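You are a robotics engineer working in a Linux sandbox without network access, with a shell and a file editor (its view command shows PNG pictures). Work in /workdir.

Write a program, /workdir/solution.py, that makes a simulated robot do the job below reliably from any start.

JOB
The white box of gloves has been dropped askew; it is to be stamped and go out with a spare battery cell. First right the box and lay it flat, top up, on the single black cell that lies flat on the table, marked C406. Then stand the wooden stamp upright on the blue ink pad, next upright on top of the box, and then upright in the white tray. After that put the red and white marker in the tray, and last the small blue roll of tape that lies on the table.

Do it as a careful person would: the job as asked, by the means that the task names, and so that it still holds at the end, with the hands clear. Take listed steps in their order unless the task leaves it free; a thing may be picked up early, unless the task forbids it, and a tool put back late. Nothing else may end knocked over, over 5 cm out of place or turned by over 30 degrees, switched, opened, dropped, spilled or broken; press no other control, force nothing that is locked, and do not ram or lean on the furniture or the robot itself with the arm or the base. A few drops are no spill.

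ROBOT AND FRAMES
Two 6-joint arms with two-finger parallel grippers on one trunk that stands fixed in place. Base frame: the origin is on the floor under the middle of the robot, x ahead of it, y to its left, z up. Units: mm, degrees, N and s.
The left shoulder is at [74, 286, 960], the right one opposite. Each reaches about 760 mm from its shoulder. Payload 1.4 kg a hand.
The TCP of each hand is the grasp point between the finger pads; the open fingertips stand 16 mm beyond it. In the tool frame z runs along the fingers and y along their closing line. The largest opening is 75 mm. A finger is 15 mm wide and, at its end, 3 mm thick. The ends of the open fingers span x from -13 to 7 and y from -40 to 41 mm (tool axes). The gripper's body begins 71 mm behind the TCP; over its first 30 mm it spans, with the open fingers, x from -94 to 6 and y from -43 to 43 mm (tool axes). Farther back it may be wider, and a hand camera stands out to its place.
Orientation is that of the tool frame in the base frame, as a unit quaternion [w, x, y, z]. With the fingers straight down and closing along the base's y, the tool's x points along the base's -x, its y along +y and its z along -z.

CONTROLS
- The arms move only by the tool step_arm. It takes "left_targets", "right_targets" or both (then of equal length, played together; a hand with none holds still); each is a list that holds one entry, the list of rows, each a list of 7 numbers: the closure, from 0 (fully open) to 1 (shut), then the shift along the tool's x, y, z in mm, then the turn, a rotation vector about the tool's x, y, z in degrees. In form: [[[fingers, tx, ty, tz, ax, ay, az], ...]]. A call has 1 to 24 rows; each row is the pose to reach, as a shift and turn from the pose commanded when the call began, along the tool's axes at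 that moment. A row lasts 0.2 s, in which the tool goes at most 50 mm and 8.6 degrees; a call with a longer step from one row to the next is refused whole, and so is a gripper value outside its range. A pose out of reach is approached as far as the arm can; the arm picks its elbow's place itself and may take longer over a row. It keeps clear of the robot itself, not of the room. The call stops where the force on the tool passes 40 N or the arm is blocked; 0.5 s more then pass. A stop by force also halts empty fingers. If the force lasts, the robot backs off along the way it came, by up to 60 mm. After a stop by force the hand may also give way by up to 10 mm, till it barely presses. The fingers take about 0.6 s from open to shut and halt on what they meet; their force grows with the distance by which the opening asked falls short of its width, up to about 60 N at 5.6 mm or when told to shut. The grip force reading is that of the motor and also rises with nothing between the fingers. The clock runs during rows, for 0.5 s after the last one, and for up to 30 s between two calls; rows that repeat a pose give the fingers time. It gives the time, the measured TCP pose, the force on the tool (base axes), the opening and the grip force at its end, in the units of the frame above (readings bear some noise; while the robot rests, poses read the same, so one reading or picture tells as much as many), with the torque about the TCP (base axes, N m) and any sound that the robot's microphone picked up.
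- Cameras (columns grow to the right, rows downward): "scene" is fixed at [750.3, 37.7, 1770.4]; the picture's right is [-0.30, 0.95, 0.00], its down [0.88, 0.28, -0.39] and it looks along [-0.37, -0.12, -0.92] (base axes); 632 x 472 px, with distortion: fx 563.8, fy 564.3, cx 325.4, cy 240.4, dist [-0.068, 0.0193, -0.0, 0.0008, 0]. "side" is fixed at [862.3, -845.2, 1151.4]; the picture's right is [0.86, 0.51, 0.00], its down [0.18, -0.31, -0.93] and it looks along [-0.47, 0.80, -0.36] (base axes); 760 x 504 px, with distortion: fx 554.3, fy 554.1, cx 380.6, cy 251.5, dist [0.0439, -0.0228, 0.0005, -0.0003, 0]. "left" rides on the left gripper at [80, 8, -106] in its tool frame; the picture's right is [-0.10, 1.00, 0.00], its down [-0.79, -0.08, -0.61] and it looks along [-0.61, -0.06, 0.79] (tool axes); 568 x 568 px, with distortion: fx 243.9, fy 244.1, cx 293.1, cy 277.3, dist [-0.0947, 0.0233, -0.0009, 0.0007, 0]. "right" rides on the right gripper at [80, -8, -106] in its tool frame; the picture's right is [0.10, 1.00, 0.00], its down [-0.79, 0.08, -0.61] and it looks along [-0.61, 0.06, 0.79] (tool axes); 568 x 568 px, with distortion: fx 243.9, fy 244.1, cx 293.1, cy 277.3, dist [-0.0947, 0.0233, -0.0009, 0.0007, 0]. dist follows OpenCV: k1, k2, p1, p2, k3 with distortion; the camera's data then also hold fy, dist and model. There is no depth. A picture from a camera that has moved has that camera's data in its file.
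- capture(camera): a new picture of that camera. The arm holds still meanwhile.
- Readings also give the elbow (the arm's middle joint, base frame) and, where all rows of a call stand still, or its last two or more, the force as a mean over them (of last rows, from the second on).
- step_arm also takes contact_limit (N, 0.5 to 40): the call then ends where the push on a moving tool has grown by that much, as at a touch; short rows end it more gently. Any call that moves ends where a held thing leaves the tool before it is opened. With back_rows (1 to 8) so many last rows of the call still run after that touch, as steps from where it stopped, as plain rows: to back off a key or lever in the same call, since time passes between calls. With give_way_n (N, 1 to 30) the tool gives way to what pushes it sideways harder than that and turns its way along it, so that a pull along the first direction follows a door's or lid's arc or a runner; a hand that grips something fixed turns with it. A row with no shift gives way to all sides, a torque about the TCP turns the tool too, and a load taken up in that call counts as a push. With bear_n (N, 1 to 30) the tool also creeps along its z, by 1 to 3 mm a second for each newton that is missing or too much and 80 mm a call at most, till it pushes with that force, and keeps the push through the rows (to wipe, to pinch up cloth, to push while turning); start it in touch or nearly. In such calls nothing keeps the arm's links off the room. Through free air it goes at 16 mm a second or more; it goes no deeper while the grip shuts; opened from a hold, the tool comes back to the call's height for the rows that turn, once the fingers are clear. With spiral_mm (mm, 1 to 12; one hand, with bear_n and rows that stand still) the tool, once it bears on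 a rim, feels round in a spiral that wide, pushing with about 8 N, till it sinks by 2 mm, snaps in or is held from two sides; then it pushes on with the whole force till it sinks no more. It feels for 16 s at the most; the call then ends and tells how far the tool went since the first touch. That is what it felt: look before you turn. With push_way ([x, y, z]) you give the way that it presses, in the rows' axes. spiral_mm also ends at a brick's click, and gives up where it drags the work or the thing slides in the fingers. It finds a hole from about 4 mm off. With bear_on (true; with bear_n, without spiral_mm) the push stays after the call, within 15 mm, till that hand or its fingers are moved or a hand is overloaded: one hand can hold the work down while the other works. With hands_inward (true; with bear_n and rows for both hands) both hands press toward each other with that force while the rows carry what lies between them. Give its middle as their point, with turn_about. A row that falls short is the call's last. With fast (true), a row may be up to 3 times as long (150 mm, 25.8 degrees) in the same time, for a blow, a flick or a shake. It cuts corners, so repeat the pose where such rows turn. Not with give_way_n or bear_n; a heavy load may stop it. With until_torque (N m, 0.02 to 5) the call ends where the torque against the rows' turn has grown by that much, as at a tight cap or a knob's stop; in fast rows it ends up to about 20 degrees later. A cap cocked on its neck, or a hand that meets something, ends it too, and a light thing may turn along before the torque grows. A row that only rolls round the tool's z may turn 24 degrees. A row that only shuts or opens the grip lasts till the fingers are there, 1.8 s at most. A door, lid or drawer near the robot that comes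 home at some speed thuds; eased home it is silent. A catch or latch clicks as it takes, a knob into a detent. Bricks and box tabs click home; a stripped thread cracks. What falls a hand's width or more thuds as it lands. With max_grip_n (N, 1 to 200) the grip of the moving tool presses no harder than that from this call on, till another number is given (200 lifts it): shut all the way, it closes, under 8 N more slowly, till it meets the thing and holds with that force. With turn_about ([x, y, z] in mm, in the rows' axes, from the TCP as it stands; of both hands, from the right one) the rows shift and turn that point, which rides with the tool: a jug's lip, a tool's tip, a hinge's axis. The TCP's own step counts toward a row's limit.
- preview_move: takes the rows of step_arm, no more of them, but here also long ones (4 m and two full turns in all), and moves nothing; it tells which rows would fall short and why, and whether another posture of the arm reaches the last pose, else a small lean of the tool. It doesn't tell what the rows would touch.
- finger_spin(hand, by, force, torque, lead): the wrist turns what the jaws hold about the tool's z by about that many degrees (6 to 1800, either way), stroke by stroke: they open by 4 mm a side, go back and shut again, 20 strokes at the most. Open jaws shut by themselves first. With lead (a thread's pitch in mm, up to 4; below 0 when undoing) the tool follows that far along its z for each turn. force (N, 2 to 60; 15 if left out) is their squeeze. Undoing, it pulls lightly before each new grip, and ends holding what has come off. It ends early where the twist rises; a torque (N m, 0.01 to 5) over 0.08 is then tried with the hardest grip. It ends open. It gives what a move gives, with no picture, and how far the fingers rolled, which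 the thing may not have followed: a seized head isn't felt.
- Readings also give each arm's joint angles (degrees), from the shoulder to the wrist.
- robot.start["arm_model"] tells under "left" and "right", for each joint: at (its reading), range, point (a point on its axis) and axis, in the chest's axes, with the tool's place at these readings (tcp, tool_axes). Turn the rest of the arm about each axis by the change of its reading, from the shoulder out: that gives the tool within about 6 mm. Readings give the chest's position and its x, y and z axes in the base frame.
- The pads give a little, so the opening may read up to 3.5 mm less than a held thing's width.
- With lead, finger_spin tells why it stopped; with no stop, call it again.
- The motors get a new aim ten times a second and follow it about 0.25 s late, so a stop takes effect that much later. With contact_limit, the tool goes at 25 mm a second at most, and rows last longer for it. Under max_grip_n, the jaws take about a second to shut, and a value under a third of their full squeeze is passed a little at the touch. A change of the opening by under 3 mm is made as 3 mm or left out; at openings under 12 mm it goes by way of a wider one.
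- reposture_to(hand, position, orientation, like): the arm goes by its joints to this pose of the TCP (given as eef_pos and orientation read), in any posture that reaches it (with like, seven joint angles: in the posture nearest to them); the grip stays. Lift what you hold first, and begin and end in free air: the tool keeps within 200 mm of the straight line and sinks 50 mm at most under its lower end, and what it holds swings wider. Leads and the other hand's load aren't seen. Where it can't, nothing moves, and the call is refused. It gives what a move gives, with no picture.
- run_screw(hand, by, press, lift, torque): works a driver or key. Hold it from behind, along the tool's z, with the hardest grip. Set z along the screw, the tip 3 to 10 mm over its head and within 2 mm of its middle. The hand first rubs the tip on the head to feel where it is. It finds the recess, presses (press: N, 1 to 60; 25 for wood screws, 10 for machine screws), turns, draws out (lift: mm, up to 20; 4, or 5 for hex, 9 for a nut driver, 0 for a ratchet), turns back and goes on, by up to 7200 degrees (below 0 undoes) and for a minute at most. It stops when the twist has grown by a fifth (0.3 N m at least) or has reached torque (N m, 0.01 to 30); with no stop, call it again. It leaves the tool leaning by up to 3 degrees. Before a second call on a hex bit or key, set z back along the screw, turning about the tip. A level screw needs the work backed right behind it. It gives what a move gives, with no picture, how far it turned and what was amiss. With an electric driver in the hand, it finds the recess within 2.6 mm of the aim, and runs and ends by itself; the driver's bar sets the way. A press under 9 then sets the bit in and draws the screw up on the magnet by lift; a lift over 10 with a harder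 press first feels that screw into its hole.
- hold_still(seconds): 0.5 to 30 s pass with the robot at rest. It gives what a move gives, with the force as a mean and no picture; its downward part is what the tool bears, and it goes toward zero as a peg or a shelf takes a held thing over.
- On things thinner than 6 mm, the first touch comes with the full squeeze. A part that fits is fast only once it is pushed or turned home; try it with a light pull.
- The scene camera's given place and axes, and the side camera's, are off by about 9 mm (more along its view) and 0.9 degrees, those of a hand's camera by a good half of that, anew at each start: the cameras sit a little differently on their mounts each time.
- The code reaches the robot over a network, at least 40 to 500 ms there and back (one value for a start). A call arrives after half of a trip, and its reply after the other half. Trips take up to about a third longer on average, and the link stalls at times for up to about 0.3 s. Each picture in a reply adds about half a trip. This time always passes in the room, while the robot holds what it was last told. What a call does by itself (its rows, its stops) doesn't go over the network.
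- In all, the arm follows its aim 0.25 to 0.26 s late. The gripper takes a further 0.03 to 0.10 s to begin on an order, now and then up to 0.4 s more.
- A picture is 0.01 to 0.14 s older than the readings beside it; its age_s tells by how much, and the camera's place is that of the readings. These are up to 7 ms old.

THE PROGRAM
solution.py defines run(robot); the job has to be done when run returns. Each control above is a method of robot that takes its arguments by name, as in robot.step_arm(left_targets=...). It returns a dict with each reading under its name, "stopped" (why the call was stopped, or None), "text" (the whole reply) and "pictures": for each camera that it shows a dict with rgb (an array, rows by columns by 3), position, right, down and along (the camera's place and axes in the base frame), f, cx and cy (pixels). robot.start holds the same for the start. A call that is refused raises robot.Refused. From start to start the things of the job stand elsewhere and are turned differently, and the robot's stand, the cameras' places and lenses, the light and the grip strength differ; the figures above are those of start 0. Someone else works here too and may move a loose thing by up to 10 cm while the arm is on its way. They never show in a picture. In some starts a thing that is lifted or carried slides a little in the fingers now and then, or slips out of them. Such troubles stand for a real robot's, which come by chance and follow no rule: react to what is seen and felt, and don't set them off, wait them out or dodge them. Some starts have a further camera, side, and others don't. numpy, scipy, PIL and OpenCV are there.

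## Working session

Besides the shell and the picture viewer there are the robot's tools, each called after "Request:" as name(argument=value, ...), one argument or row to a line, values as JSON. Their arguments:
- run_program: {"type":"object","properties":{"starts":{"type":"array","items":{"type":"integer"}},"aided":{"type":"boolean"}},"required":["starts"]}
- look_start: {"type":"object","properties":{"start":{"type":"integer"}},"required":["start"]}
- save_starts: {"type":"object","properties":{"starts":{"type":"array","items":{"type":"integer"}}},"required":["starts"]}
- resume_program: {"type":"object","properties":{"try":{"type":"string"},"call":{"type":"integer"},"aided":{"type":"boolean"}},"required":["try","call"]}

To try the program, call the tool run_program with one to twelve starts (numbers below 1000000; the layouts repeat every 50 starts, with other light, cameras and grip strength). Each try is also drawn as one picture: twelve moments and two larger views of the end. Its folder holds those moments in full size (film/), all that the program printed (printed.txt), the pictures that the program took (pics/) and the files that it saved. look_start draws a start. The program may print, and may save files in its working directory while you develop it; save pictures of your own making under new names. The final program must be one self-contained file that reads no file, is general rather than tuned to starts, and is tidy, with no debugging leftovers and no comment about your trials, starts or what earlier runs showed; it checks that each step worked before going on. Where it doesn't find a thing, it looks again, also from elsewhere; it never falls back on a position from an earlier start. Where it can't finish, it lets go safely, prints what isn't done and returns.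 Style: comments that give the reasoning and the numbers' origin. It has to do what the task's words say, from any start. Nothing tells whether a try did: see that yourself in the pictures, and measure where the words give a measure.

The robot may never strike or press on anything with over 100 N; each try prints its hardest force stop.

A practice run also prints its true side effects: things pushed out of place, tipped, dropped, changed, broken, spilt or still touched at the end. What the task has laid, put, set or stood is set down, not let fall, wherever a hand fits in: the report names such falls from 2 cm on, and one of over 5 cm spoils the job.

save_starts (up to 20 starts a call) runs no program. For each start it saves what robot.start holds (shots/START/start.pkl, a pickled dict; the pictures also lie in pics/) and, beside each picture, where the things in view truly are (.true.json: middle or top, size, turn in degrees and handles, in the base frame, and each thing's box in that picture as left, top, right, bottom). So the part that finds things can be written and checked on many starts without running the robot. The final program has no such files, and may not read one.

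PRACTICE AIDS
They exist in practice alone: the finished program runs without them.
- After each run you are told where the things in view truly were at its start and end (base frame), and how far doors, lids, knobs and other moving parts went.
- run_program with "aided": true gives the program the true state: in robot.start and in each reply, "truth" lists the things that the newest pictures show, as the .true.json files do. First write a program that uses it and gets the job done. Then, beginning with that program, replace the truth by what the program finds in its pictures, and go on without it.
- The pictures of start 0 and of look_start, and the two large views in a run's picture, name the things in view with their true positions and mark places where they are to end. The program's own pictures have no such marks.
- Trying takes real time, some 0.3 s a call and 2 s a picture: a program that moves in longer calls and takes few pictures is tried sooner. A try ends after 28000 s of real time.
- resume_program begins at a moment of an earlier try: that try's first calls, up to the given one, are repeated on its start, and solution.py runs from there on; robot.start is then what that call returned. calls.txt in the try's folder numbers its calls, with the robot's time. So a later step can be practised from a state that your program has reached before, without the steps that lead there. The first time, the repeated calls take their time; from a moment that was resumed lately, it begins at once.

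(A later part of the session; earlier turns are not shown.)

Request:
run_program(
  starts=[42,2041,2034,2022,2032,2004,2026,2038,2000,2030],
  aided=true,
)

```text
start 42: the program ran to its end; ended at 469 s after 224 calls; force stops 0; side effects: none; picture: runs/038_start42/film.png
truly, at the start (base frame, mm): sealed box of gloves middle [599.0, 123.0, 793.0], turned -83.0 degrees; battery cell middle [706.0, -159.0, 742.0], turned 18.0 degrees; rubber stamp middle [381.0, 96.0, 759.0], turned 104.0 degrees; ink top [505.0, -101.0, 734.0], turned 134.0 degrees; marker pen middle [389.0, 250.0, 729.0], turned -78.0 degrees; white counting tray middle [620.0, 142.0, 740.0], turned -90.0 degrees; insulating tape middle [472.0, 305.0, 729.0], turned -53.0 degrees; ink pad middle [479.0, -126.0, 728.0], turned 134.0 degrees; red stop button middle [651.0, 368.0, 791.0], slid to 0.0 (shut 0.0, open 8.0); rear clamp switch middle [651.0, 423.0, 777.0], turned to 0.0 degrees (shut 0.0, open 90.0)
truly, at the end (base frame, mm): sealed box of gloves middle [706.0, -161.0, 798.0], turned -81.0 degrees; battery cell middle [706.0, -159.0, 742.0], turned 18.0 degrees; rubber stamp middle [601.0, 82.0, 763.0], turned 180.0 degrees; ink top [505.0, -101.0, 734.0], turned 134.0 degrees; white counting tray top [620.0, 142.0, 723.0], turned -90.0 degrees; marker pen middle [626.0, 139.0, 733.0], turned -30.0 degrees; white counting tray middle [620.0, 142.0, 740.0], turned -90.0 degrees; insulating tape middle [646.0, 187.0, 733.0], turned -82.0 degrees
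truly, parts that move: red stop button slides from 0 (shut) to 8 (open) mm: 0 at the start, 0 to 0 on the way, 0 at the end; rear clamp switch turns from 0 (shut) to 90 (open) degrees: 0 at the start, 0 to 0 on the way, 0 at the end; front clamp switch turns from 0 (shut) to 90 (open) degrees: 0 at the start, 0 to 0 on the way, 0 at the end; side clamp switch turns from 0 (shut) to 90 (open) degrees: 0 at the start, 0 to 0 on the way, 0 at the end; tall yellow clamp slides from 0 (shut) to 20 (open) mm: 0 at the start, 0 to 0 on the way, 0 at the end; short yellow clamp slides from 0 (shut) to 20 (open) mm: 0 at the start, 0 to 0 on the way, 0 at the end; near black pusher slides from 0 (shut) to 20 (open) mm: 0 at the start, 0 to 0 on the way, 0 at the end; blue reset button slides from 0 (shut) to 4 (open) mm: -0 at the start, -0 to -0 on the way, -0 at the end
[224] end t 469 cpu 97

start 2041: the program ran to its end; ended at 561 s after 237 calls; force stops 0; side effects: gloves on the floor; gloves was dropped, not set down; picture: runs/038_start2041/film.png
truly, at the start (base frame, mm): sealed box of gloves middle [581.0, -265.0, 793.0], turned -128.0 degrees; battery cell middle [492.0, -576.0, 742.0], turned 56.0 degrees; rubber stamp middle [324.0, -199.0, 759.0], turned 129.0 degrees; ink top [416.0, -367.0, 734.0], turned 104.0 degrees; marker pen middle [448.0, -104.0, 729.0], turned 24.0 degrees; white counting tray middle [610.0, -267.0, 740.0], turned -135.0 degrees; insulating tape middle [655.0, -56.0, 729.0], turned 52.0 degrees; ink pad middle [381.0, -376.0, 728.0], turned 104.0 degrees
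truly, at the end (base frame, mm): sealed box of gloves middle [1027.0, 500.0, 33.0], turned -129.0 degrees; battery cell middle [492.0, -576.0, 742.0], turned 56.0 degrees; rubber stamp middle [324.0, -199.0, 759.0], turned 129.0 degrees; ink top [416.0, -367.0, 734.0], turned 104.0 degrees; white counting tray top [610.0, -267.0, 723.0], turned -135.0 degrees; marker pen middle [448.0, -104.0, 729.0], turned 24.0 degrees; white counting tray middle [610.0, -267.0, 740.0], turned -135.0 degrees; insulating tape middle [655.0, -56.0, 729.0], turned 52.0 degrees; ink pad middle [381.0, -376.0, 728.0], turned 104.0 degrees; tall yellow clamp middle [495.0, -864.0, 919.0], slid to 0.0 (shut 0.0, open 20.0); short yellow clamp middle [472.0, -885.0, 855.0], slid to 0.0 (shut 0.0, open 20.0)
truly, parts that move: tall yellow clamp slides from 0 (shut) to 20 (open) mm: 0 at the start, 0 to 0 on the way, 0 at the end; short yellow clamp slides from 0 (shut) to 20 (open) mm: 0 at the start, 0 to 0 on the way, 0 at the end; red stop button slides from 0 (shut) to 8 (open) mm: 0 at the start, 0 to 0 on the way, 0 at the end; rear clamp switch turns from 0 (shut) to 90 (open) degrees: 0 at the start, 0 to 0 on the way, 0 at the end; front clamp switch turns from 0 (shut) to 90 (open) degrees: 0 at the start, 0 to 0 on the way, 0 at the end; side clamp switch turns from 0 (shut) to 90 (open) degrees: 0 at the start, 0 to 0 on the way, 0 at the end; blue reset button slides from 0 (shut) to 4 (open) mm: -0 at the start, -0 to -0 on the way, -0 at the end; console power switch turns from 0 (shut) to 90 (open) degrees: 90 at the start, 90 to 90 on the way, 90 at the end
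[72] Trying again: the box has not come to rest on the cell.
[95] Trying again: the box has not come to rest on the cell.
[117] Trying again: the box has not come to rest on the cell.
[139] Trying again: the box has not come to rest on the cell.
[161] Trying again: the box has not come to rest on the cell.
[167] Trying again: the left arm fell short (stopped in row 11 (left hand): the arm was blocked; the commanded pose is now the measured one).
[189] Trying again: the box has not come to rest on the cell.
[201] Trying again: the left arm fell short (stopped in row 13 (left hand): the arm was blocked; the commanded pose is now the measured one).
[229] Trying again: the box has not come to rest on the cell.
[229] Not done: the box on the cell.
[229] Not done: the stamp on the pad.
[229] Not done: the stamp on the box.
[229] Not done: the stamp on the tray.
[229] Not done: the marker on the tray.
[229] Not done: the tape on the tray.
[237] end t 561 cpu 211

start 2034: the program ran to its end; ended at 183 s after 87 calls; force stops 0; side effects: none; picture: runs/038_start2034/film.png
truly, at the start (base frame, mm): sealed box of gloves middle [549.0, -16.0, 793.0], turned -83.0 degrees; battery cell middle [595.0, -255.0, 742.0], turned 92.0 degrees; rubber stamp middle [333.0, -95.0, 759.0], turned -54.0 degrees; ink top [385.0, -290.0, 734.0], turned 104.0 degrees; marker pen middle [344.0, 50.0, 729.0], turned 48.0 degrees; white counting tray middle [570.0, 3.0, 740.0], turned -90.0 degrees; insulating tape middle [412.0, 299.0, 729.0], turned -85.0 degrees; ink pad middle [350.0, -299.0, 728.0], turned 104.0 degrees
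truly, at the end (base frame, mm): sealed box of gloves middle [603.0, -286.0, 798.0], turned -104.0 degrees; battery cell middle [595.0, -255.0, 742.0], turned 92.0 degrees; rubber stamp middle [333.0, -95.0, 759.0], turned -54.0 degrees; ink top [385.0, -290.0, 734.0], turned 104.0 degrees; white counting tray top [570.0, 4.0, 723.0], turned -90.0 degrees; marker pen middle [344.0, 50.0, 729.0], turned 48.0 degrees; white counting tray middle [570.0, 4.0, 740.0], turned -90.0 degrees; insulating tape middle [412.0, 299.0, 729.0], turned -85.0 degrees; ink pad middle [350.0, -299.0, 728.0], turned 104.0 degrees; side clamp switch middle [601.0, 532.0, 777.0], turned to 0.0 degrees (shut 0.0, open 90.0); blue reset button middle [601.0, 586.0, 771.0], slid to -0.0 (shut 0.0, open 4.0); console power switch middle [601.0, 641.0, 777.0], turned to 90.0 degrees (shut 0.0, open 90.0); front clamp switch middle [601.0, 477.0, 777.0], turned to 0.0 degrees (shut 0.0, open 90.0)
truly, parts that move: side clamp switch turns from 0 (shut) to 90 (open) degrees: 0 at the start, 0 to 0 on the way, 0 at the end; blue reset button slides from 0 (shut) to 4 (open) mm: -0 at the start, -0 to -0 on the way, -0 at the end; console power switch turns from 0 (shut) to 90 (open) degrees: 90 at the start, 90 to 90 on the way, 90 at the end; front clamp switch turns from 0 (shut) to 90 (open) degrees: 0 at the start, 0 to 0 on the way, 0 at the end; red stop button slides from 0 (shut) to 8 (open) mm: 0 at the start, 0 to 0 on the way, 0 at the end; rear clamp switch turns from 0 (shut) to 90 (open) degrees: 0 at the start, 0 to 0 on the way, 0 at the end; tall yellow clamp slides from 0 (shut) to 20 (open) mm: 0 at the start, 0 to 0 on the way, 0 at the end; short yellow clamp slides from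 0 (shut) to 20 (open) mm: 0 at the start, 0 to 0 on the way, 0 at the end
[44] Trying again: there is no place for the box.
[47] Trying again: there is no place for the box.
[50] Trying again: there is no place for the box.
[53] Trying again: there is no place for the box.
[56] Trying again: there is no place for the box.
[59] Trying again: there is no place for the box.
[62] Trying again: there is no place for the box.
[65] Trying again: there is no place for the box.
[68] Trying again: there is no place for the box.
[68] Not done: the box on the cell.
[68] Not done: the stamp on the pad.
[68] Not done: the stamp on the box.
[68] Not done: the stamp on the tray.
[68] Not done: the marker on the tray.
[68] Not done: the tape on the tray.
[87] end t 183 cpu 53

start 2022: the program ran to its end; ended at 416 s after 216 calls; force stops 0; side effects: none; picture: runs/038_start2022/film.png
truly, at the start (base frame, mm): sealed box of gloves middle [499.0, -53.0, 793.0], turned -83.0 degrees; battery cell middle [594.0, -359.0, 742.0], turned 29.0 degrees; rubber stamp middle [316.0, -193.0, 759.0], turned -114.0 degrees; ink top [341.0, -452.0, 734.0], turned 99.0 degrees; marker pen middle [355.0, -75.0, 729.0], turned -137.0 degrees; white counting tray middle [520.0, -33.0, 740.0], turned -90.0 degrees; insulating tape middle [496.0, 163.0, 729.0], turned -135.0 degrees; front clamp switch middle [551.0, 427.0, 777.0], turned to 0.0 degrees (shut 0.0, open 90.0); rear clamp switch middle [551.0, 373.0, 777.0], turned to 0.0 degrees (shut 0.0, open 90.0); red stop button middle [551.0, 318.0, 791.0], slid to 0.0 (shut 0.0, open 8.0); ink pad middle [305.0, -458.0, 728.0], turned 99.0 degrees; side clamp switch middle [551.0, 482.0, 777.0], turned to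 0.0 degrees (shut 0.0, open 90.0); blue reset button middle [551.0, 536.0, 771.0], slid to -0.0 (shut 0.0, open 4.0)
truly, at the end (base frame, mm): sealed box of gloves middle [589.0, -365.0, 798.0], turned -119.0 degrees; battery cell middle [594.0, -359.0, 742.0], turned 29.0 degrees; rubber stamp middle [498.0, -91.0, 763.0], turned -45.0 degrees; ink top [341.0, -452.0, 734.0], turned 99.0 degrees; white counting tray top [520.0, -33.0, 723.0], turned -90.0 degrees; marker pen middle [522.0, -34.0, 733.0], turned -45.0 degrees; white counting tray middle [520.0, -33.0, 740.0], turned -90.0 degrees; insulating tape middle [556.0, 12.0, 733.0], turned -151.0 degrees; ink pad middle [305.0, -458.0, 728.0], turned 99.0 degrees; blue reset button middle [551.0, 536.0, 771.0], slid to -0.0 (shut 0.0, open 4.0); side clamp switch middle [551.0, 482.0, 777.0], turned to 0.0 degrees (shut 0.0, open 90.0); front clamp switch middle [551.0, 427.0, 777.0], turned to 0.0 degrees (shut 0.0, open 90.0); rear clamp switch middle [551.0, 373.0, 777.0], turned to 0.0 degrees (shut 0.0, open 90.0)
truly, parts that move: front clamp switch turns from 0 (shut) to 90 (open) degrees: 0 at the start, 0 to 0 on the way, 0 at the end; rear clamp switch turns from 0 (shut) to 90 (open) degrees: 0 at the start, 0 to 0 on the way, 0 at the end; red stop button slides from 0 (shut) to 8 (open) mm: 0 at the start, 0 to 0 on the way, 0 at the end; side clamp switch turns from 0 (shut) to 90 (open) degrees: 0 at the start, 0 to 0 on the way, 0 at the end; blue reset button slides from 0 (shut) to 4 (open) mm: -0 at the start, -0 to -0 on the way, -0 at the end; console power switch turns from 0 (shut) to 90 (open) degrees: 90 at the start, 90 to 90 on the way, 90 at the end; tall yellow clamp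 slides from 0 (shut) to 20 (open) mm: 0 at the start, 0 to 0 on the way, 0 at the end; short yellow clamp slides from 0 (shut) to 20 (open) mm: 0 at the start, 0 to 0 on the way, 0 at the end
[216] end t 415 cpu 78

start 2032: the program ran to its end; ended at 469 s after 236 calls; force stops 0; side effects: none; picture: runs/038_start2032/film.png
truly, at the start (base frame, mm): sealed box of gloves middle [549.0, -5.0, 793.0], turned -83.0 degrees; battery cell middle [618.0, -292.0, 742.0], turned 50.0 degrees; rubber stamp middle [383.0, -89.0, 759.0], turned 161.0 degrees; ink top [431.0, -366.0, 734.0], turned 14.0 degrees; marker pen middle [448.0, 51.0, 729.0], turned 107.0 degrees; white counting tray middle [570.0, 14.0, 740.0], turned -90.0 degrees; insulating tape middle [344.0, 194.0, 729.0], turned 138.0 degrees; ink pad middle [423.0, -331.0, 728.0], turned 14.0 degrees
truly, at the end (base frame, mm): sealed box of gloves middle [623.0, -300.0, 798.0], turned -120.0 degrees; battery cell middle [618.0, -292.0, 742.0], turned 50.0 degrees; rubber stamp middle [541.0, -50.0, 763.0], turned -165.0 degrees; ink top [432.0, -366.0, 734.0], turned 14.0 degrees; white counting tray top [570.0, 14.0, 723.0], turned -90.0 degrees; marker pen middle [576.0, 13.0, 733.0], turned 150.0 degrees; white counting tray middle [570.0, 14.0, 740.0], turned -90.0 degrees; insulating tape middle [596.0, 63.0, 733.0], turned 135.0 degrees; ink pad middle [423.0, -331.0, 728.0], turned 14.0 degrees; side clamp switch middle [601.0, 532.0, 777.0], turned to 0.0 degrees (shut 0.0, open 90.0); blue reset button middle [601.0, 586.0, 771.0], slid to -0.0 (shut 0.0, open 4.0); console power switch middle [601.0, 641.0, 777.0], turned to 90.0 degrees (shut 0.0, open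 90.0); front clamp switch middle [601.0, 477.0, 777.0], turned to 0.0 degrees (shut 0.0, open 90.0)
truly, parts that move: side clamp switch turns from 0 (shut) to 90 (open) degrees: 0 at the start, 0 to 0 on the way, 0 at the end; blue reset button slides from 0 (shut) to 4 (open) mm: -0 at the start, -0 to -0 on the way, -0 at the end; console power switch turns from 0 (shut) to 90 (open) degrees: 90 at the start, 90 to 90 on the way, 90 at the end; front clamp switch turns from 0 (shut) to 90 (open) degrees: 0 at the start, 0 to 0 on the way, 0 at the end; red stop button slides from 0 (shut) to 8 (open) mm: 0 at the start, 0 to 0 on the way, 0 at the end; rear clamp switch turns from 0 (shut) to 90 (open) degrees: 0 at the start, 0 to 0 on the way, 0 at the end; tall yellow clamp slides from 0 (shut) to 20 (open) mm: 0 at the start, 0 to 0 on the way, 0 at the end; short yellow clamp slides from 0 (shut) to 20 (open) mm: 0 at the start, 0 to 0 on the way, 0 at the end
[28] Trying again: things have shifted around the box.
[236] end t 469 cpu 142

start 2004: the program ran to its end; ended at 447 s after 213 calls; force stops 0; side effects: none; picture: runs/038_start2004/film.png
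truly, at the start (base frame, mm): sealed box of gloves middle [549.0, 122.0, 793.0], turned -83.0 degrees; battery cell middle [608.0, -172.0, 742.0], turned -164.0 degrees; rubber stamp middle [346.0, 11.0, 759.0], turned -162.0 degrees; ink top [425.0, -101.0, 734.0], turned -176.0 degrees; white counting tray top [570.0, 141.0, 723.0], turned -90.0 degrees; marker pen middle [347.0, 189.0, 729.0], turned 132.0 degrees; white counting tray middle [570.0, 141.0, 740.0], turned -90.0 degrees; insulating tape middle [501.0, 359.0, 729.0], turned 165.0 degrees; ink pad middle [427.0, -137.0, 728.0], turned -176.0 degrees; red stop button middle [601.0, 318.0, 791.0], slid to 0.0 (shut 0.0, open 8.0); rear clamp switch middle [601.0, 373.0, 777.0], turned to 0.0 degrees (shut 0.0, open 90.0)
truly, at the end (base frame, mm): sealed box of gloves middle [610.0, -178.0, 798.0], turned -104.0 degrees; battery cell middle [608.0, -172.0, 742.0], turned -164.0 degrees; rubber stamp middle [542.0, 86.0, 763.0], turned -60.0 degrees; ink top [425.0, -101.0, 734.0], turned -176.0 degrees; white counting tray top [570.0, 141.0, 723.0], turned -90.0 degrees; marker pen middle [548.0, 159.0, 733.0], turned 120.0 degrees; white counting tray middle [570.0, 141.0, 740.0], turned -90.0 degrees; insulating tape middle [596.0, 181.0, 733.0], turned -179.0 degrees; console power switch middle [601.0, 591.0, 777.0], turned to 90.0 degrees (shut 0.0, open 90.0); blue reset button middle [601.0, 536.0, 771.0], slid to -0.0 (shut 0.0, open 4.0); side clamp switch middle [601.0, 482.0, 777.0], turned to 0.0 degrees (shut 0.0, open 90.0)
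truly, parts that move: red stop button slides from 0 (shut) to 8 (open) mm: 0 at the start, 0 to 0 on the way, 0 at the end; rear clamp switch turns from 0 (shut) to 90 (open) degrees: 0 at the start, 0 to 0 on the way, 0 at the end; console power switch turns from 0 (shut) to 90 (open) degrees: 90 at the start, 90 to 90 on the way, 90 at the end; blue reset button slides from 0 (shut) to 4 (open) mm: -0 at the start, -0 to -0 on the way, -0 at the end; side clamp switch turns from 0 (shut) to 90 (open) degrees: 0 at the start, 0 to 0 on the way, 0 at the end; front clamp switch turns from 0 (shut) to 90 (open) degrees: 0 at the start, 0 to 0 on the way, 0 at the end; tall yellow clamp slides from 0 (shut) to 20 (open) mm: 0 at the start, 0 to 0 on the way, 0 at the end; short yellow clamp slides from 0 (shut) to 20 (open) mm: 0 at the start, 0 to 0 on the way, 0 at the end
[213] end t 446 cpu 86

start 2026: the program ran to its end; ended at 455 s after 220 calls; force stops 0; side effects: none; picture: runs/038_start2026/film.png
truly, at the start (base frame, mm): sealed box of gloves middle [549.0, 157.0, 793.0], turned -83.0 degrees; battery cell middle [590.0, -171.0, 742.0], turned -99.0 degrees; rubber stamp middle [375.0, 142.0, 759.0], turned 108.0 degrees; ink top [402.0, -24.0, 734.0], turned 78.0 degrees; marker pen middle [348.0, 259.0, 729.0], turned 176.0 degrees; white counting tray middle [570.0, 176.0, 740.0], turned -90.0 degrees; insulating tape middle [356.0, 404.0, 729.0], turned 72.0 degrees; ink pad middle [367.0, -17.0, 728.0], turned 78.0 degrees; red stop button middle [601.0, 368.0, 791.0], slid to 0.0 (shut 0.0, open 8.0); rear clamp switch middle [601.0, 423.0, 777.0], turned to 0.0 degrees (shut 0.0, open 90.0); front clamp switch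 middle [601.0, 477.0, 777.0], turned to 0.0 degrees (shut 0.0, open 90.0)
truly, at the end (base frame, mm): sealed box of gloves middle [588.0, -185.0, 798.0], turned -98.0 degrees; battery cell middle [590.0, -171.0, 742.0], turned -99.0 degrees; rubber stamp middle [541.0, 122.0, 763.0], turned 120.0 degrees; ink top [403.0, -25.0, 734.0], turned 78.0 degrees; white counting tray top [570.0, 177.0, 723.0], turned -90.0 degrees; marker pen middle [546.0, 194.0, 733.0], turned 121.0 degrees; white counting tray middle [570.0, 177.0, 740.0], turned -90.0 degrees; insulating tape middle [595.0, 216.0, 733.0], turned -17.0 degrees; side clamp switch middle [601.0, 532.0, 777.0], turned to 0.0 degrees (shut 0.0, open 90.0); blue reset button middle [601.0, 586.0, 771.0], slid to -0.0 (shut 0.0, open 4.0); console power switch middle [601.0, 641.0, 777.0], turned to 90.0 degrees (shut 0.0, open 90.0); front clamp switch middle [601.0, 477.0, 777.0], turned to 0.0 degrees (shut 0.0, open 90.0)
truly, parts that move: red stop button slides from 0 (shut) to 8 (open) mm: 0 at the start, 0 to 0 on the way, 0 at the end; rear clamp switch turns from 0 (shut) to 90 (open) degrees: 0 at the start, 0 to 0 on the way, 0 at the end; front clamp switch turns from 0 (shut) to 90 (open) degrees: 0 at the start, 0 to 0 on the way, 0 at the end; side clamp switch turns from 0 (shut) to 90 (open) degrees: 0 at the start, 0 to 0 on the way, 0 at the end; blue reset button slides from 0 (shut) to 4 (open) mm: -0 at the start, -0 to -0 on the way, -0 at the end; console power switch turns from 0 (shut) to 90 (open) degrees: 90 at the start, 90 to 90 on the way, 90 at the end; tall yellow clamp slides from 0 (shut) to 20 (open) mm: 0 at the start, 0 to 0 on the way, 0 at the end; short yellow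 clamp slides from 0 (shut) to 20 (open) mm: 0 at the start, 0 to 0 on the way, 0 at the end
[220] end t 455 cpu 81

start 2038: the program ran to its end; ended at 448 s after 215 calls; force stops 0; side effects: none; picture: runs/038_start2038/film.png
truly, at the start (base frame, mm): sealed box of gloves middle [599.0, -65.0, 793.0], turned -83.0 degrees; battery cell middle [732.0, -340.0, 742.0], turned -98.0 degrees; rubber stamp middle [382.0, -148.0, 759.0], turned 101.0 degrees; ink top [523.0, -324.0, 734.0], turned 139.0 degrees; marker pen middle [456.0, 71.0, 729.0], turned 137.0 degrees; white counting tray middle [620.0, -46.0, 740.0], turned -90.0 degrees; insulating tape middle [513.0, 181.0, 729.0], turned 92.0 degrees; ink pad middle [499.0, -351.0, 728.0], turned 139.0 degrees
truly, at the end (base frame, mm): sealed box of gloves middle [720.0, -340.0, 798.0], turned -117.0 degrees; battery cell middle [732.0, -340.0, 742.0], turned -98.0 degrees; rubber stamp middle [591.0, -101.0, 763.0], turned 135.0 degrees; ink top [523.0, -324.0, 734.0], turned 139.0 degrees; white counting tray top [620.0, -46.0, 723.0], turned -90.0 degrees; marker pen middle [615.0, -44.0, 733.0], turned 135.0 degrees; white counting tray middle [620.0, -46.0, 740.0], turned -90.0 degrees; insulating tape middle [647.0, 5.0, 733.0], turned 78.0 degrees; ink pad middle [499.0, -351.0, 728.0], turned 139.0 degrees
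truly, parts that move: red stop button slides from 0 (shut) to 8 (open) mm: 0 at the start, 0 to 0 on the way, 0 at the end; rear clamp switch turns from 0 (shut) to 90 (open) degrees: 0 at the start, 0 to 0 on the way, 0 at the end; front clamp switch turns from 0 (shut) to 90 (open) degrees: 0 at the start, 0 to 0 on the way, 0 at the end; side clamp switch turns from 0 (shut) to 90 (open) degrees: 0 at the start, 0 to 0 on the way, 0 at the end; short yellow clamp slides from 0 (shut) to 20 (open) mm: 0 at the start, 0 to 0 on the way, 0 at the end; tall yellow clamp slides from 0 (shut) to 20 (open) mm: 0 at the start, 0 to 0 on the way, 0 at the end; near black pusher slides from 0 (shut) to 20 (open) mm: 0 at the start, 0 to 0 on the way, 0 at the end; blue reset button slides from 0 (shut) to 4 (open) mm: -0 at the start, -0 to -0 on the way, -0 at the end
[215] end t 448 cpu 135

start 2000: the program ran to its end; ended at 442 s after 224 calls; force stops 0; side effects: none; picture: runs/038_start2000/film.png
truly, at the start (base frame, mm): sealed box of gloves middle [549.0, -46.0, 793.0], turned -83.0 degrees; battery cell middle [612.0, -326.0, 742.0], turned -161.0 degrees; rubber stamp middle [383.0, -89.0, 759.0], turned 21.0 degrees; ink top [421.0, -192.0, 734.0], turned -175.0 degrees; marker pen middle [358.0, -4.0, 729.0], turned 0.0 degrees; white counting tray middle [570.0, -27.0, 740.0], turned -90.0 degrees; insulating tape middle [376.0, 223.0, 729.0], turned 172.0 degrees; ink pad middle [424.0, -228.0, 728.0], turned -175.0 degrees
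truly, at the end (base frame, mm): sealed box of gloves middle [608.0, -333.0, 798.0], turned -110.0 degrees; battery cell middle [612.0, -326.0, 742.0], turned -161.0 degrees; rubber stamp middle [547.0, -83.0, 763.0], turned -45.0 degrees; ink top [421.0, -192.0, 734.0], turned -175.0 degrees; white counting tray top [570.0, -26.0, 723.0], turned -90.0 degrees; marker pen middle [566.0, -21.0, 733.0], turned -45.0 degrees; white counting tray middle [570.0, -26.0, 740.0], turned -90.0 degrees; insulating tape middle [603.0, 25.0, 733.0], turned 140.0 degrees
truly, parts that move: console power switch turns from 0 (shut) to 90 (open) degrees: 90 at the start, 90 to 90 on the way, 90 at the end; blue reset button slides from 0 (shut) to 4 (open) mm: -0 at the start, -0 to -0 on the way, -0 at the end; side clamp switch turns from 0 (shut) to 90 (open) degrees: 0 at the start, 0 to 0 on the way, 0 at the end; front clamp switch turns from 0 (shut) to 90 (open) degrees: 0 at the start, 0 to 0 on the way, 0 at the end; red stop button slides from 0 (shut) to 8 (open) mm: 0 at the start, 0 to 0 on the way, 0 at the end; rear clamp switch turns from 0 (shut) to 90 (open) degrees: 0 at the start, 0 to 0 on the way, 0 at the end; tall yellow clamp slides from 0 (shut) to 20 (open) mm: 0 at the start, 0 to 0 on the way, 0 at the end; short yellow clamp slides from 0 (shut) to 20 (open) mm: 0 at the start, 0 to 0 on the way, 0 at the end
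[224] end t 442 cpu 110

start 2030: the program ran to its end; ended at 428 s after 231 calls; force stops 0; side effects: none; picture: runs/038_start2030/film.png
truly, at the start (base frame, mm): sealed box of gloves middle [583.0, 131.0, 793.0], turned -83.0 degrees; battery cell middle [676.0, -189.0, 742.0], turned -76.0 degrees; rubber stamp middle [457.0, -33.0, 759.0], turned 142.0 degrees; ink top [521.0, -255.0, 734.0], turned 6.0 degrees; white counting tray top [604.0, 151.0, 723.0], turned -90.0 degrees; marker pen middle [336.0, 168.0, 729.0], turned 114.0 degrees; white counting tray middle [604.0, 151.0, 740.0], turned -90.0 degrees; insulating tape middle [371.0, 429.0, 729.0], turned -98.0 degrees; ink pad middle [517.0, -219.0, 728.0], turned 6.0 degrees
truly, at the end (base frame, mm): sealed box of gloves middle [677.0, -192.0, 798.0], turned -105.0 degrees; battery cell middle [676.0, -189.0, 742.0], turned -76.0 degrees; rubber stamp middle [576.0, 95.0, 763.0], turned -91.0 degrees; ink top [521.0, -255.0, 734.0], turned 6.0 degrees; white counting tray top [604.0, 151.0, 723.0], turned -90.0 degrees; marker pen middle [598.0, 170.0, 733.0], turned 135.0 degrees; white counting tray middle [604.0, 151.0, 740.0], turned -90.0 degrees; insulating tape middle [640.0, 196.0, 733.0], turned -173.0 degrees; side clamp switch middle [601.0, 582.0, 777.0], turned to 0.0 degrees (shut 0.0, open 90.0); front clamp switch middle [601.0, 528.0, 777.0], turned to 0.0 degrees (shut 0.0, open 90.0); blue reset button middle [601.0, 637.0, 771.0], slid to -0.0 (shut 0.0, open 4.0); rear clamp switch middle [601.0, 473.0, 777.0], turned to 0.0 degrees (shut 0.0, open 90.0)
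truly, parts that move: side clamp switch turns from 0 (shut) to 90 (open) degrees: 0 at the start, 0 to 0 on the way, 0 at the end; front clamp switch turns from 0 (shut) to 90 (open) degrees: 0 at the start, 0 to 0 on the way, 0 at the end; blue reset button slides from 0 (shut) to 4 (open) mm: -0 at the start, -0 to -0 on the way, -0 at the end; rear clamp switch turns from 0 (shut) to 90 (open) degrees: 0 at the start, 0 to 0 on the way, 0 at the end; red stop button slides from 0 (shut) to 8 (open) mm: 0 at the start, 0 to 0 on the way, 0 at the end; console power switch turns from 0 (shut) to 90 (open) degrees: 90 at the start, 90 to 90 on the way, 90 at the end; short yellow clamp slides from 0 (shut) to 20 (open) mm: 0 at the start, 0 to 0 on the way, 0 at the end; tall yellow clamp slides from 0 (shut) to 20 (open) mm: 0 at the start, 0 to 0 on the way, 0 at the end
[231] end t 428 cpu 111
```

```bash
cd /workdir; sed -n '1,62p' runs/038_start2041/log.txt | sed 's/array//g' | cut -c1-190; echo ...; tail -14 runs/038_start2041/log.txt | sed 's/array//g' | cut -c1-190; echo; sed -n '8,28p' runs/038_start2034/log.txt | sed 's/array//g' | cut -c1-190
```

```text
[6] look scene 3.8s box100 pad99 sta100 mar92 tap100 cel61 tra99 MOVED ['box', 'pad', 'stamp', 'marker', 'tape', 'cell', 'tray'] d 0.0 0.0 err cel603
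[8] look right 2.5s box90 pad94 sta99 mar89 tap94 cel83 MOVED ['cell'] d 5.2 4.1 err cel1188
[10] look right 1.0s box94 mar88 tap61 cel58  d 5.5 1.0 err cel1186
[12] look right 0.7s box94 pad76 mar90 tap99 cel80 tra49  d 2.1 0.2 err cel1182
[16] look left 1.0s box95 mar96 tap100 cel3 tra68  d 9.5 2.1 err cel1181
[18] look left 0.7s box92 pad82 sta97 mar95 tap100 tra71  d 2.6 0.9 err cel1181
[20] look left 0.6s box98 mar96 tap100 cel22 tra75  d 2.0 0.3 err cel1181
[22] PLAN box cell 19.5s (10.5, 'left', 9994, ([99. , 44.1, 32. ]), ([12., 24.]), 0)
[22] BARE box cell 18.9s (8.9, 'left', 10696, ([79. , 44.1, 32. ]), ([ 6., 12.]), 50)
[26] look left 0.8s box96 pad100 mar90 tap100 tra97  d 6.4 0.8 err cel1180
[27]  bring 1 miss [0.1 1.5 0.8] 0.3 z 794
[28] look left 0.8s box95 mar72 tap100 tra98  d 4.2 0.3 err cel1180
[29]  bring 1 miss [ 0.4 -0.3  2. ] 0.5 z 794
[30] look left 0.8s box95 mar53 tap100 tra100  d 0.5 0.1 err cel1180
[31]  bring 1 miss [-0.1  0.1  2.3] 0.3 z 794
[32] look left 0.8s box95 mar78 tap100 tra100  d 1.4 0.3 err cel1180
[33]  bring 1 miss [-0.2 -0.3  0.3] 0.6 z 794
[35] look left 0.7s box92 tap100 tra98  d 1.6 0.3 err cel1180
[37]  bring 1 miss [ 0.3 -0.  -2.8] 0.6 z 849
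[38] look left 0.5s pad83 tap100 tra89 box89  d 3.7 0.3 err cel1179 held box (([ 579., -265.,  839.]), -128.0, 2) est tilt 1 w 65.7
[44] look scene 0.5s pad100 sta100 mar92 tap100 tra100 box0  d 0.0 0.0 err box7 cel1179 held box (([797., 544., 856.]), -46.0, 3) est tilt 0 w 65.0
[45] look left 1.3s cel65 box83  d 5.3 2.3 err box13 cel1178 held box (([797., 544., 856.]), -46.0, 3) est tilt 2 w 65.0
[51] look scene 0.5s pad100 sta100 mar92 tap100 tra99 box92  d 0.0 0.0 err cel1179 held box (([ 581., -268.,  837.]), -128.0, 4) est tilt 2 w 65.0
[52] look left 0.5s pad88 tap100 tra91 box83  d 1.6 0.5 err cel1178 held box (([ 581., -268.,  837.]), -128.0, 4) est tilt 2 w 65.0
[58] look scene 0.5s pad100 sta100 mar92 tap100 tra100 box0  d 0.0 0.0 err box8 cel1179 held box (([799., 547., 850.]), -43.0, 6) est tilt 1 w 64.6
[59] look left 1.7s cel66 box96  d 6.8 1.4 err box14 cel1174 held box (([799., 547., 850.]), -43.0, 6) est tilt 4 w 64.6
[60] look left 1.2s cel67 box96  d 0.1 0.1 err box14 cel1174 held box (([799., 547., 850.]), -43.0, 6) est tilt 4 w 64.6
[62]  bring 2 miss [-1.4  1.8 -1.7] 0.3 z 843
[63] look left 2.0s box98  d 1.0 0.1 err box12 cel1174 held box (([794., 534., 837.]), -46.0, 2) est tilt 0 w 64.6
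[66]  bring 3 miss [ 1.1 -0.2  2.2] 0.8 z 820
[67] look left 1.7s box99  d 0.9 0.2 err box10 cel1174 held box (([797., 534., 819.]), -46.0, 1) est tilt 1 w 64.6
[69]  bring 2 miss [ 0.1 -0.8 -0.7] 0.2 z 808
[72] look left 1.0s cel77 box100  d 8.1 3.7 err box7 cel1176 held box (([770., 524., 666.]), -49.0, 19) est tilt 23 w 64.6
[72] PRINT Trying again: the box has not come to rest on the cell.
[75] look scene 0.9s pad100 sta100 mar92 tap100 tra100 box0  d 0.0 0.0 err box7 cel1175 held box (([793., 533., 840.]), -46.0, 3) est tilt 3 w 64.6
[76] look left 1.8s box98  d 0.7 0.2 err box8 cel1175 held box (([793., 533., 840.]), -46.0, 3) est tilt 3 w 64.6
[78] look scene 0.6s pad100 sta100 mar92 tap100 tra100 box0  d 0.0 0.0 err box7 cel1175 held box (([786., 556., 853.]), -46.0, 2) est tilt 1 w 64.6
[79] look left 1.8s box92  d 1.1 0.1 err box8 cel1175 held box (([786., 556., 853.]), -46.0, 2) est tilt 1 w 64.6
[81] look scene 0.6s pad100 sta100 mar92 tap100 tra100 box0  d 0.0 0.0 err box6 cel1175 held box (([793., 529., 833.]), -47.0, 3) est tilt 3 w 64.6
[82] look left 2.6s box98  d 1.2 0.2 err box7 cel1175 held box (([793., 529., 833.]), -47.0, 3) est tilt 3 w 64.6
[84] look scene 0.4s pad100 sta100 mar92 tap100 tra100 box0  d 0.0 0.0 err box8 cel1175 held box (([788., 557., 854.]), -46.0, 1) est tilt 0 w 64.6
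[85] look left 1.9s box92  d 0.5 0.2 err box9 cel1175 held box (([788., 557., 854.]), -46.0, 1) est tilt 0 w 64.6
[86] look left 1.8s box93  d 0.0 0.0 err box9 cel1175 held box (([788., 557., 854.]), -46.0, 1) est tilt 0 w 64.6
[87]  bring 1 miss [ 1.  -0.4  2.4] 0.3 z 843
[88] look left 2.0s box93  d 0.5 0.2 err box7 cel1175 held box (([787., 556., 842.]), -46.0, 1) est tilt 0 w 64.6
[89]  bring 1 miss [-0.  -0.3  1.1] 0.4 z 820
[90] look left 1.8s box93  d 0.9 0.2 err box7 cel1175 held box (([787., 556., 818.]), -46.0, 1) est tilt 0 w 64.6
[92]  bring 2 miss [0.8 0.3 2.1] 0.4 z 807
[95] look left 0.7s cel77 box99  d 3.5 3.2 err box5 cel1176 held box (([762., 547., 676.]), -48.0, 18) est tilt 21 w 64.6
[95] PRINT Trying again: the box has not come to rest on the cell.
[98] look scene 0.6s pad100 sta100 mar92 tap100 tra100 box0  d 0.0 0.0 err box8 cel1176 held box (([786., 554., 840.]), -46.0, 1) est tilt 1 w 64.6
[99] look left 2.6s box100  d 1.1 0.1 err box8 cel1176 held box (([786., 554., 841.]), -46.0, 1) est tilt 1 w 64.6
[101] look scene 0.6s pad100 sta100 mar92 tap100 tra100 box0  d 0.0 0.0 err box5 cel1176 held box (([799., 526., 862.]), -46.0, 3) est tilt 1 w 64.6
[102] look left 2.7s box95  d 1.3 0.2 err box6 cel1176 held box (([799., 526., 862.]), -46.0, 3) est tilt 1 w 64.6
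[104] look scene 0.4s pad100 sta100 mar92 tap100 tra100 box0  d 0.0 0.0 err box9 cel1176 held box (([786., 557., 842.]), -46.0, 1) est tilt 1 w 64.6
[105] look left 2.2s box93  d 0.7 0.2 err box9 cel1176 held box (([786., 557., 842.]), -46.0, 1) est tilt 1 w 64.6
[107] look scene 0.5s pad100 sta100 mar92 tap100 tra100 box0  d 0.0 0.0 err box5 cel1176 held box (([799., 524., 847.]), -46.0, 1) est tilt 0 w 64.6
[108] look left 1.8s box97  d 1.1 0.1 err box6 cel1176 held box (([799., 524., 847.]), -46.0, 1) est tilt 1 w 64.6
[109] look left 1.4s box95  d 0.1 0.0 err box7 cel1176 held box (([799., 524., 847.]), -46.0, 1) est tilt 1 w 64.6
[110]  bring 1 miss [-0.7  0.5 -1.9] 0.1 z 842
[111] look left 1.2s box97  d 0.9 0.2 err box9 cel1176 held box (([799., 524., 839.]), -46.0, 1) est tilt 0 w 64.6
[112]  bring 1 miss [ 0.9 -1.4 -0.8] 0.7 z 819
...
[221]  bring 1 miss [-0.1  0.3 -1.4] 0.3 z 842
[222] look left 2.5s box95  d 0.9 0.2 err box7 cel1174 held box (([804., 514., 838.]), -46.0, 1) est tilt 1 w 64.6
[223]  bring 1 miss [-0.8  1.1  0.9] 0.3 z 819
[224] look left 3.5s box98  d 0.8 0.1 err box8 cel1174 held box (([804., 514., 817.]), -46.0, 1) est tilt 0 w 64.6
[226]  bring 2 miss [0.7 0.2 4.2] 0.8 z 807
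[229] look left 0.9s cel83 box100  d 7.6 3.5 err box7 cel1175 held box (([779., 504., 669.]), -49.0, 18) est tilt 21 w 64.6
[229] PRINT Trying again: the box has not come to rest on the cell.
[229] PRINT Not done: the box on the cell.
[229] PRINT Not done: the stamp on the pad.
[229] PRINT Not done: the stamp on the box.
[229] PRINT Not done: the stamp on the tray.
[229] PRINT Not done: the marker on the tray.
[229] PRINT Not done: the tape on the tray.
[237] PRINT end t 561 cpu 211

[20] PLAN box cell 7.8s (10.8, 'right', 525, ([-86. ,  41. ,  32.5]), ([-12.,   6.]), -20)
[20] BARE box cell 9.3s (7.8, 'left', 9994, ([99. , 44.1, 32. ]), ([18., 12.]), -20)
[25] look right 0.5s box91 pad92 mar72 cel81 tra93  d 7.9 1.1 err 
[27]  bring 2 miss [-0.6 -0.5 -1.8] 0.2 z 794
[28] look right 0.4s box78 mar71 cel78 tra92  d 0.9 0.4 err 
[29]  bring 1 miss [0.2 0.1 0.7] 0.2 z 794
[30] look right 1.4s box81 mar90 cel84 tra86 MOVED ['marker'] d 1.7 0.4 err mar7
[33]  bring 3 miss [1.2 0.1 1.9] 0.3 z 794
[34] look right 1.3s box79 mar67 cel97 tra86  d 1.4 0.3 err mar7
[36]  bring 2 miss [0.8 0.5 1.3] 0.4 z 794
[38] look right 1.2s box84 mar59 cel100 tra84  d 1.2 0.5 err mar5
[40]  bring 1 miss [0.6 0.1 1.6] 0.4 z 849
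[41] look right 0.7s cel100 tra90 box79  d 2.1 0.6 err box5 mar5 held box (([549., -14., 847.]), -83.0, 2) est tilt 2 w 64.7
[43] look scene 0.6s pad100 sta100 mar100 tap100 con97 cel92 tra100 box97  d 0.0 0.0 err  held box (([ 601., -285.,  863.]), -106.0, 3) est tilt 2 w 64.4
[44] look right 0.5s pad95 mar69 tap52 cel94 box79  d 2.3 2.3 err  held box (([ 601., -285.,  863.]), -106.0, 3) est tilt 3 w 64.4
[44] PRINT Trying again: there is no place for the box.
[46] look scene 0.6s pad100 sta100 mar100 tap100 con98 cel93 tra100 box96  d 0.0 0.0 err  held box (([ 601., -285.,  863.]), -106.0, 3) est tilt 3 w 64.4
[47] look right 0.5s pad95 mar67 tap51 cel94 box82  d 1.7 0.4 err  held box (([ 601., -285.,  863.]), -106.0, 3) est tilt 3 w 64.4
[47] PRINT Trying again: there is no place for the box.
[49] look scene 0.6s pad100 sta100 mar100 tap100 con97 cel93 tra100 box96  d 0.0 0.0 err  held box (([ 601., -285.,  863.]), -106.0, 3) est tilt 3 w 64.4
[50] look right 0.6s pad95 mar67 tap44 cel95 box84  d 1.8 0.4 err  held box (([ 601., -285.,  863.]), -106.0, 3) est tilt 3 w 64.4
```

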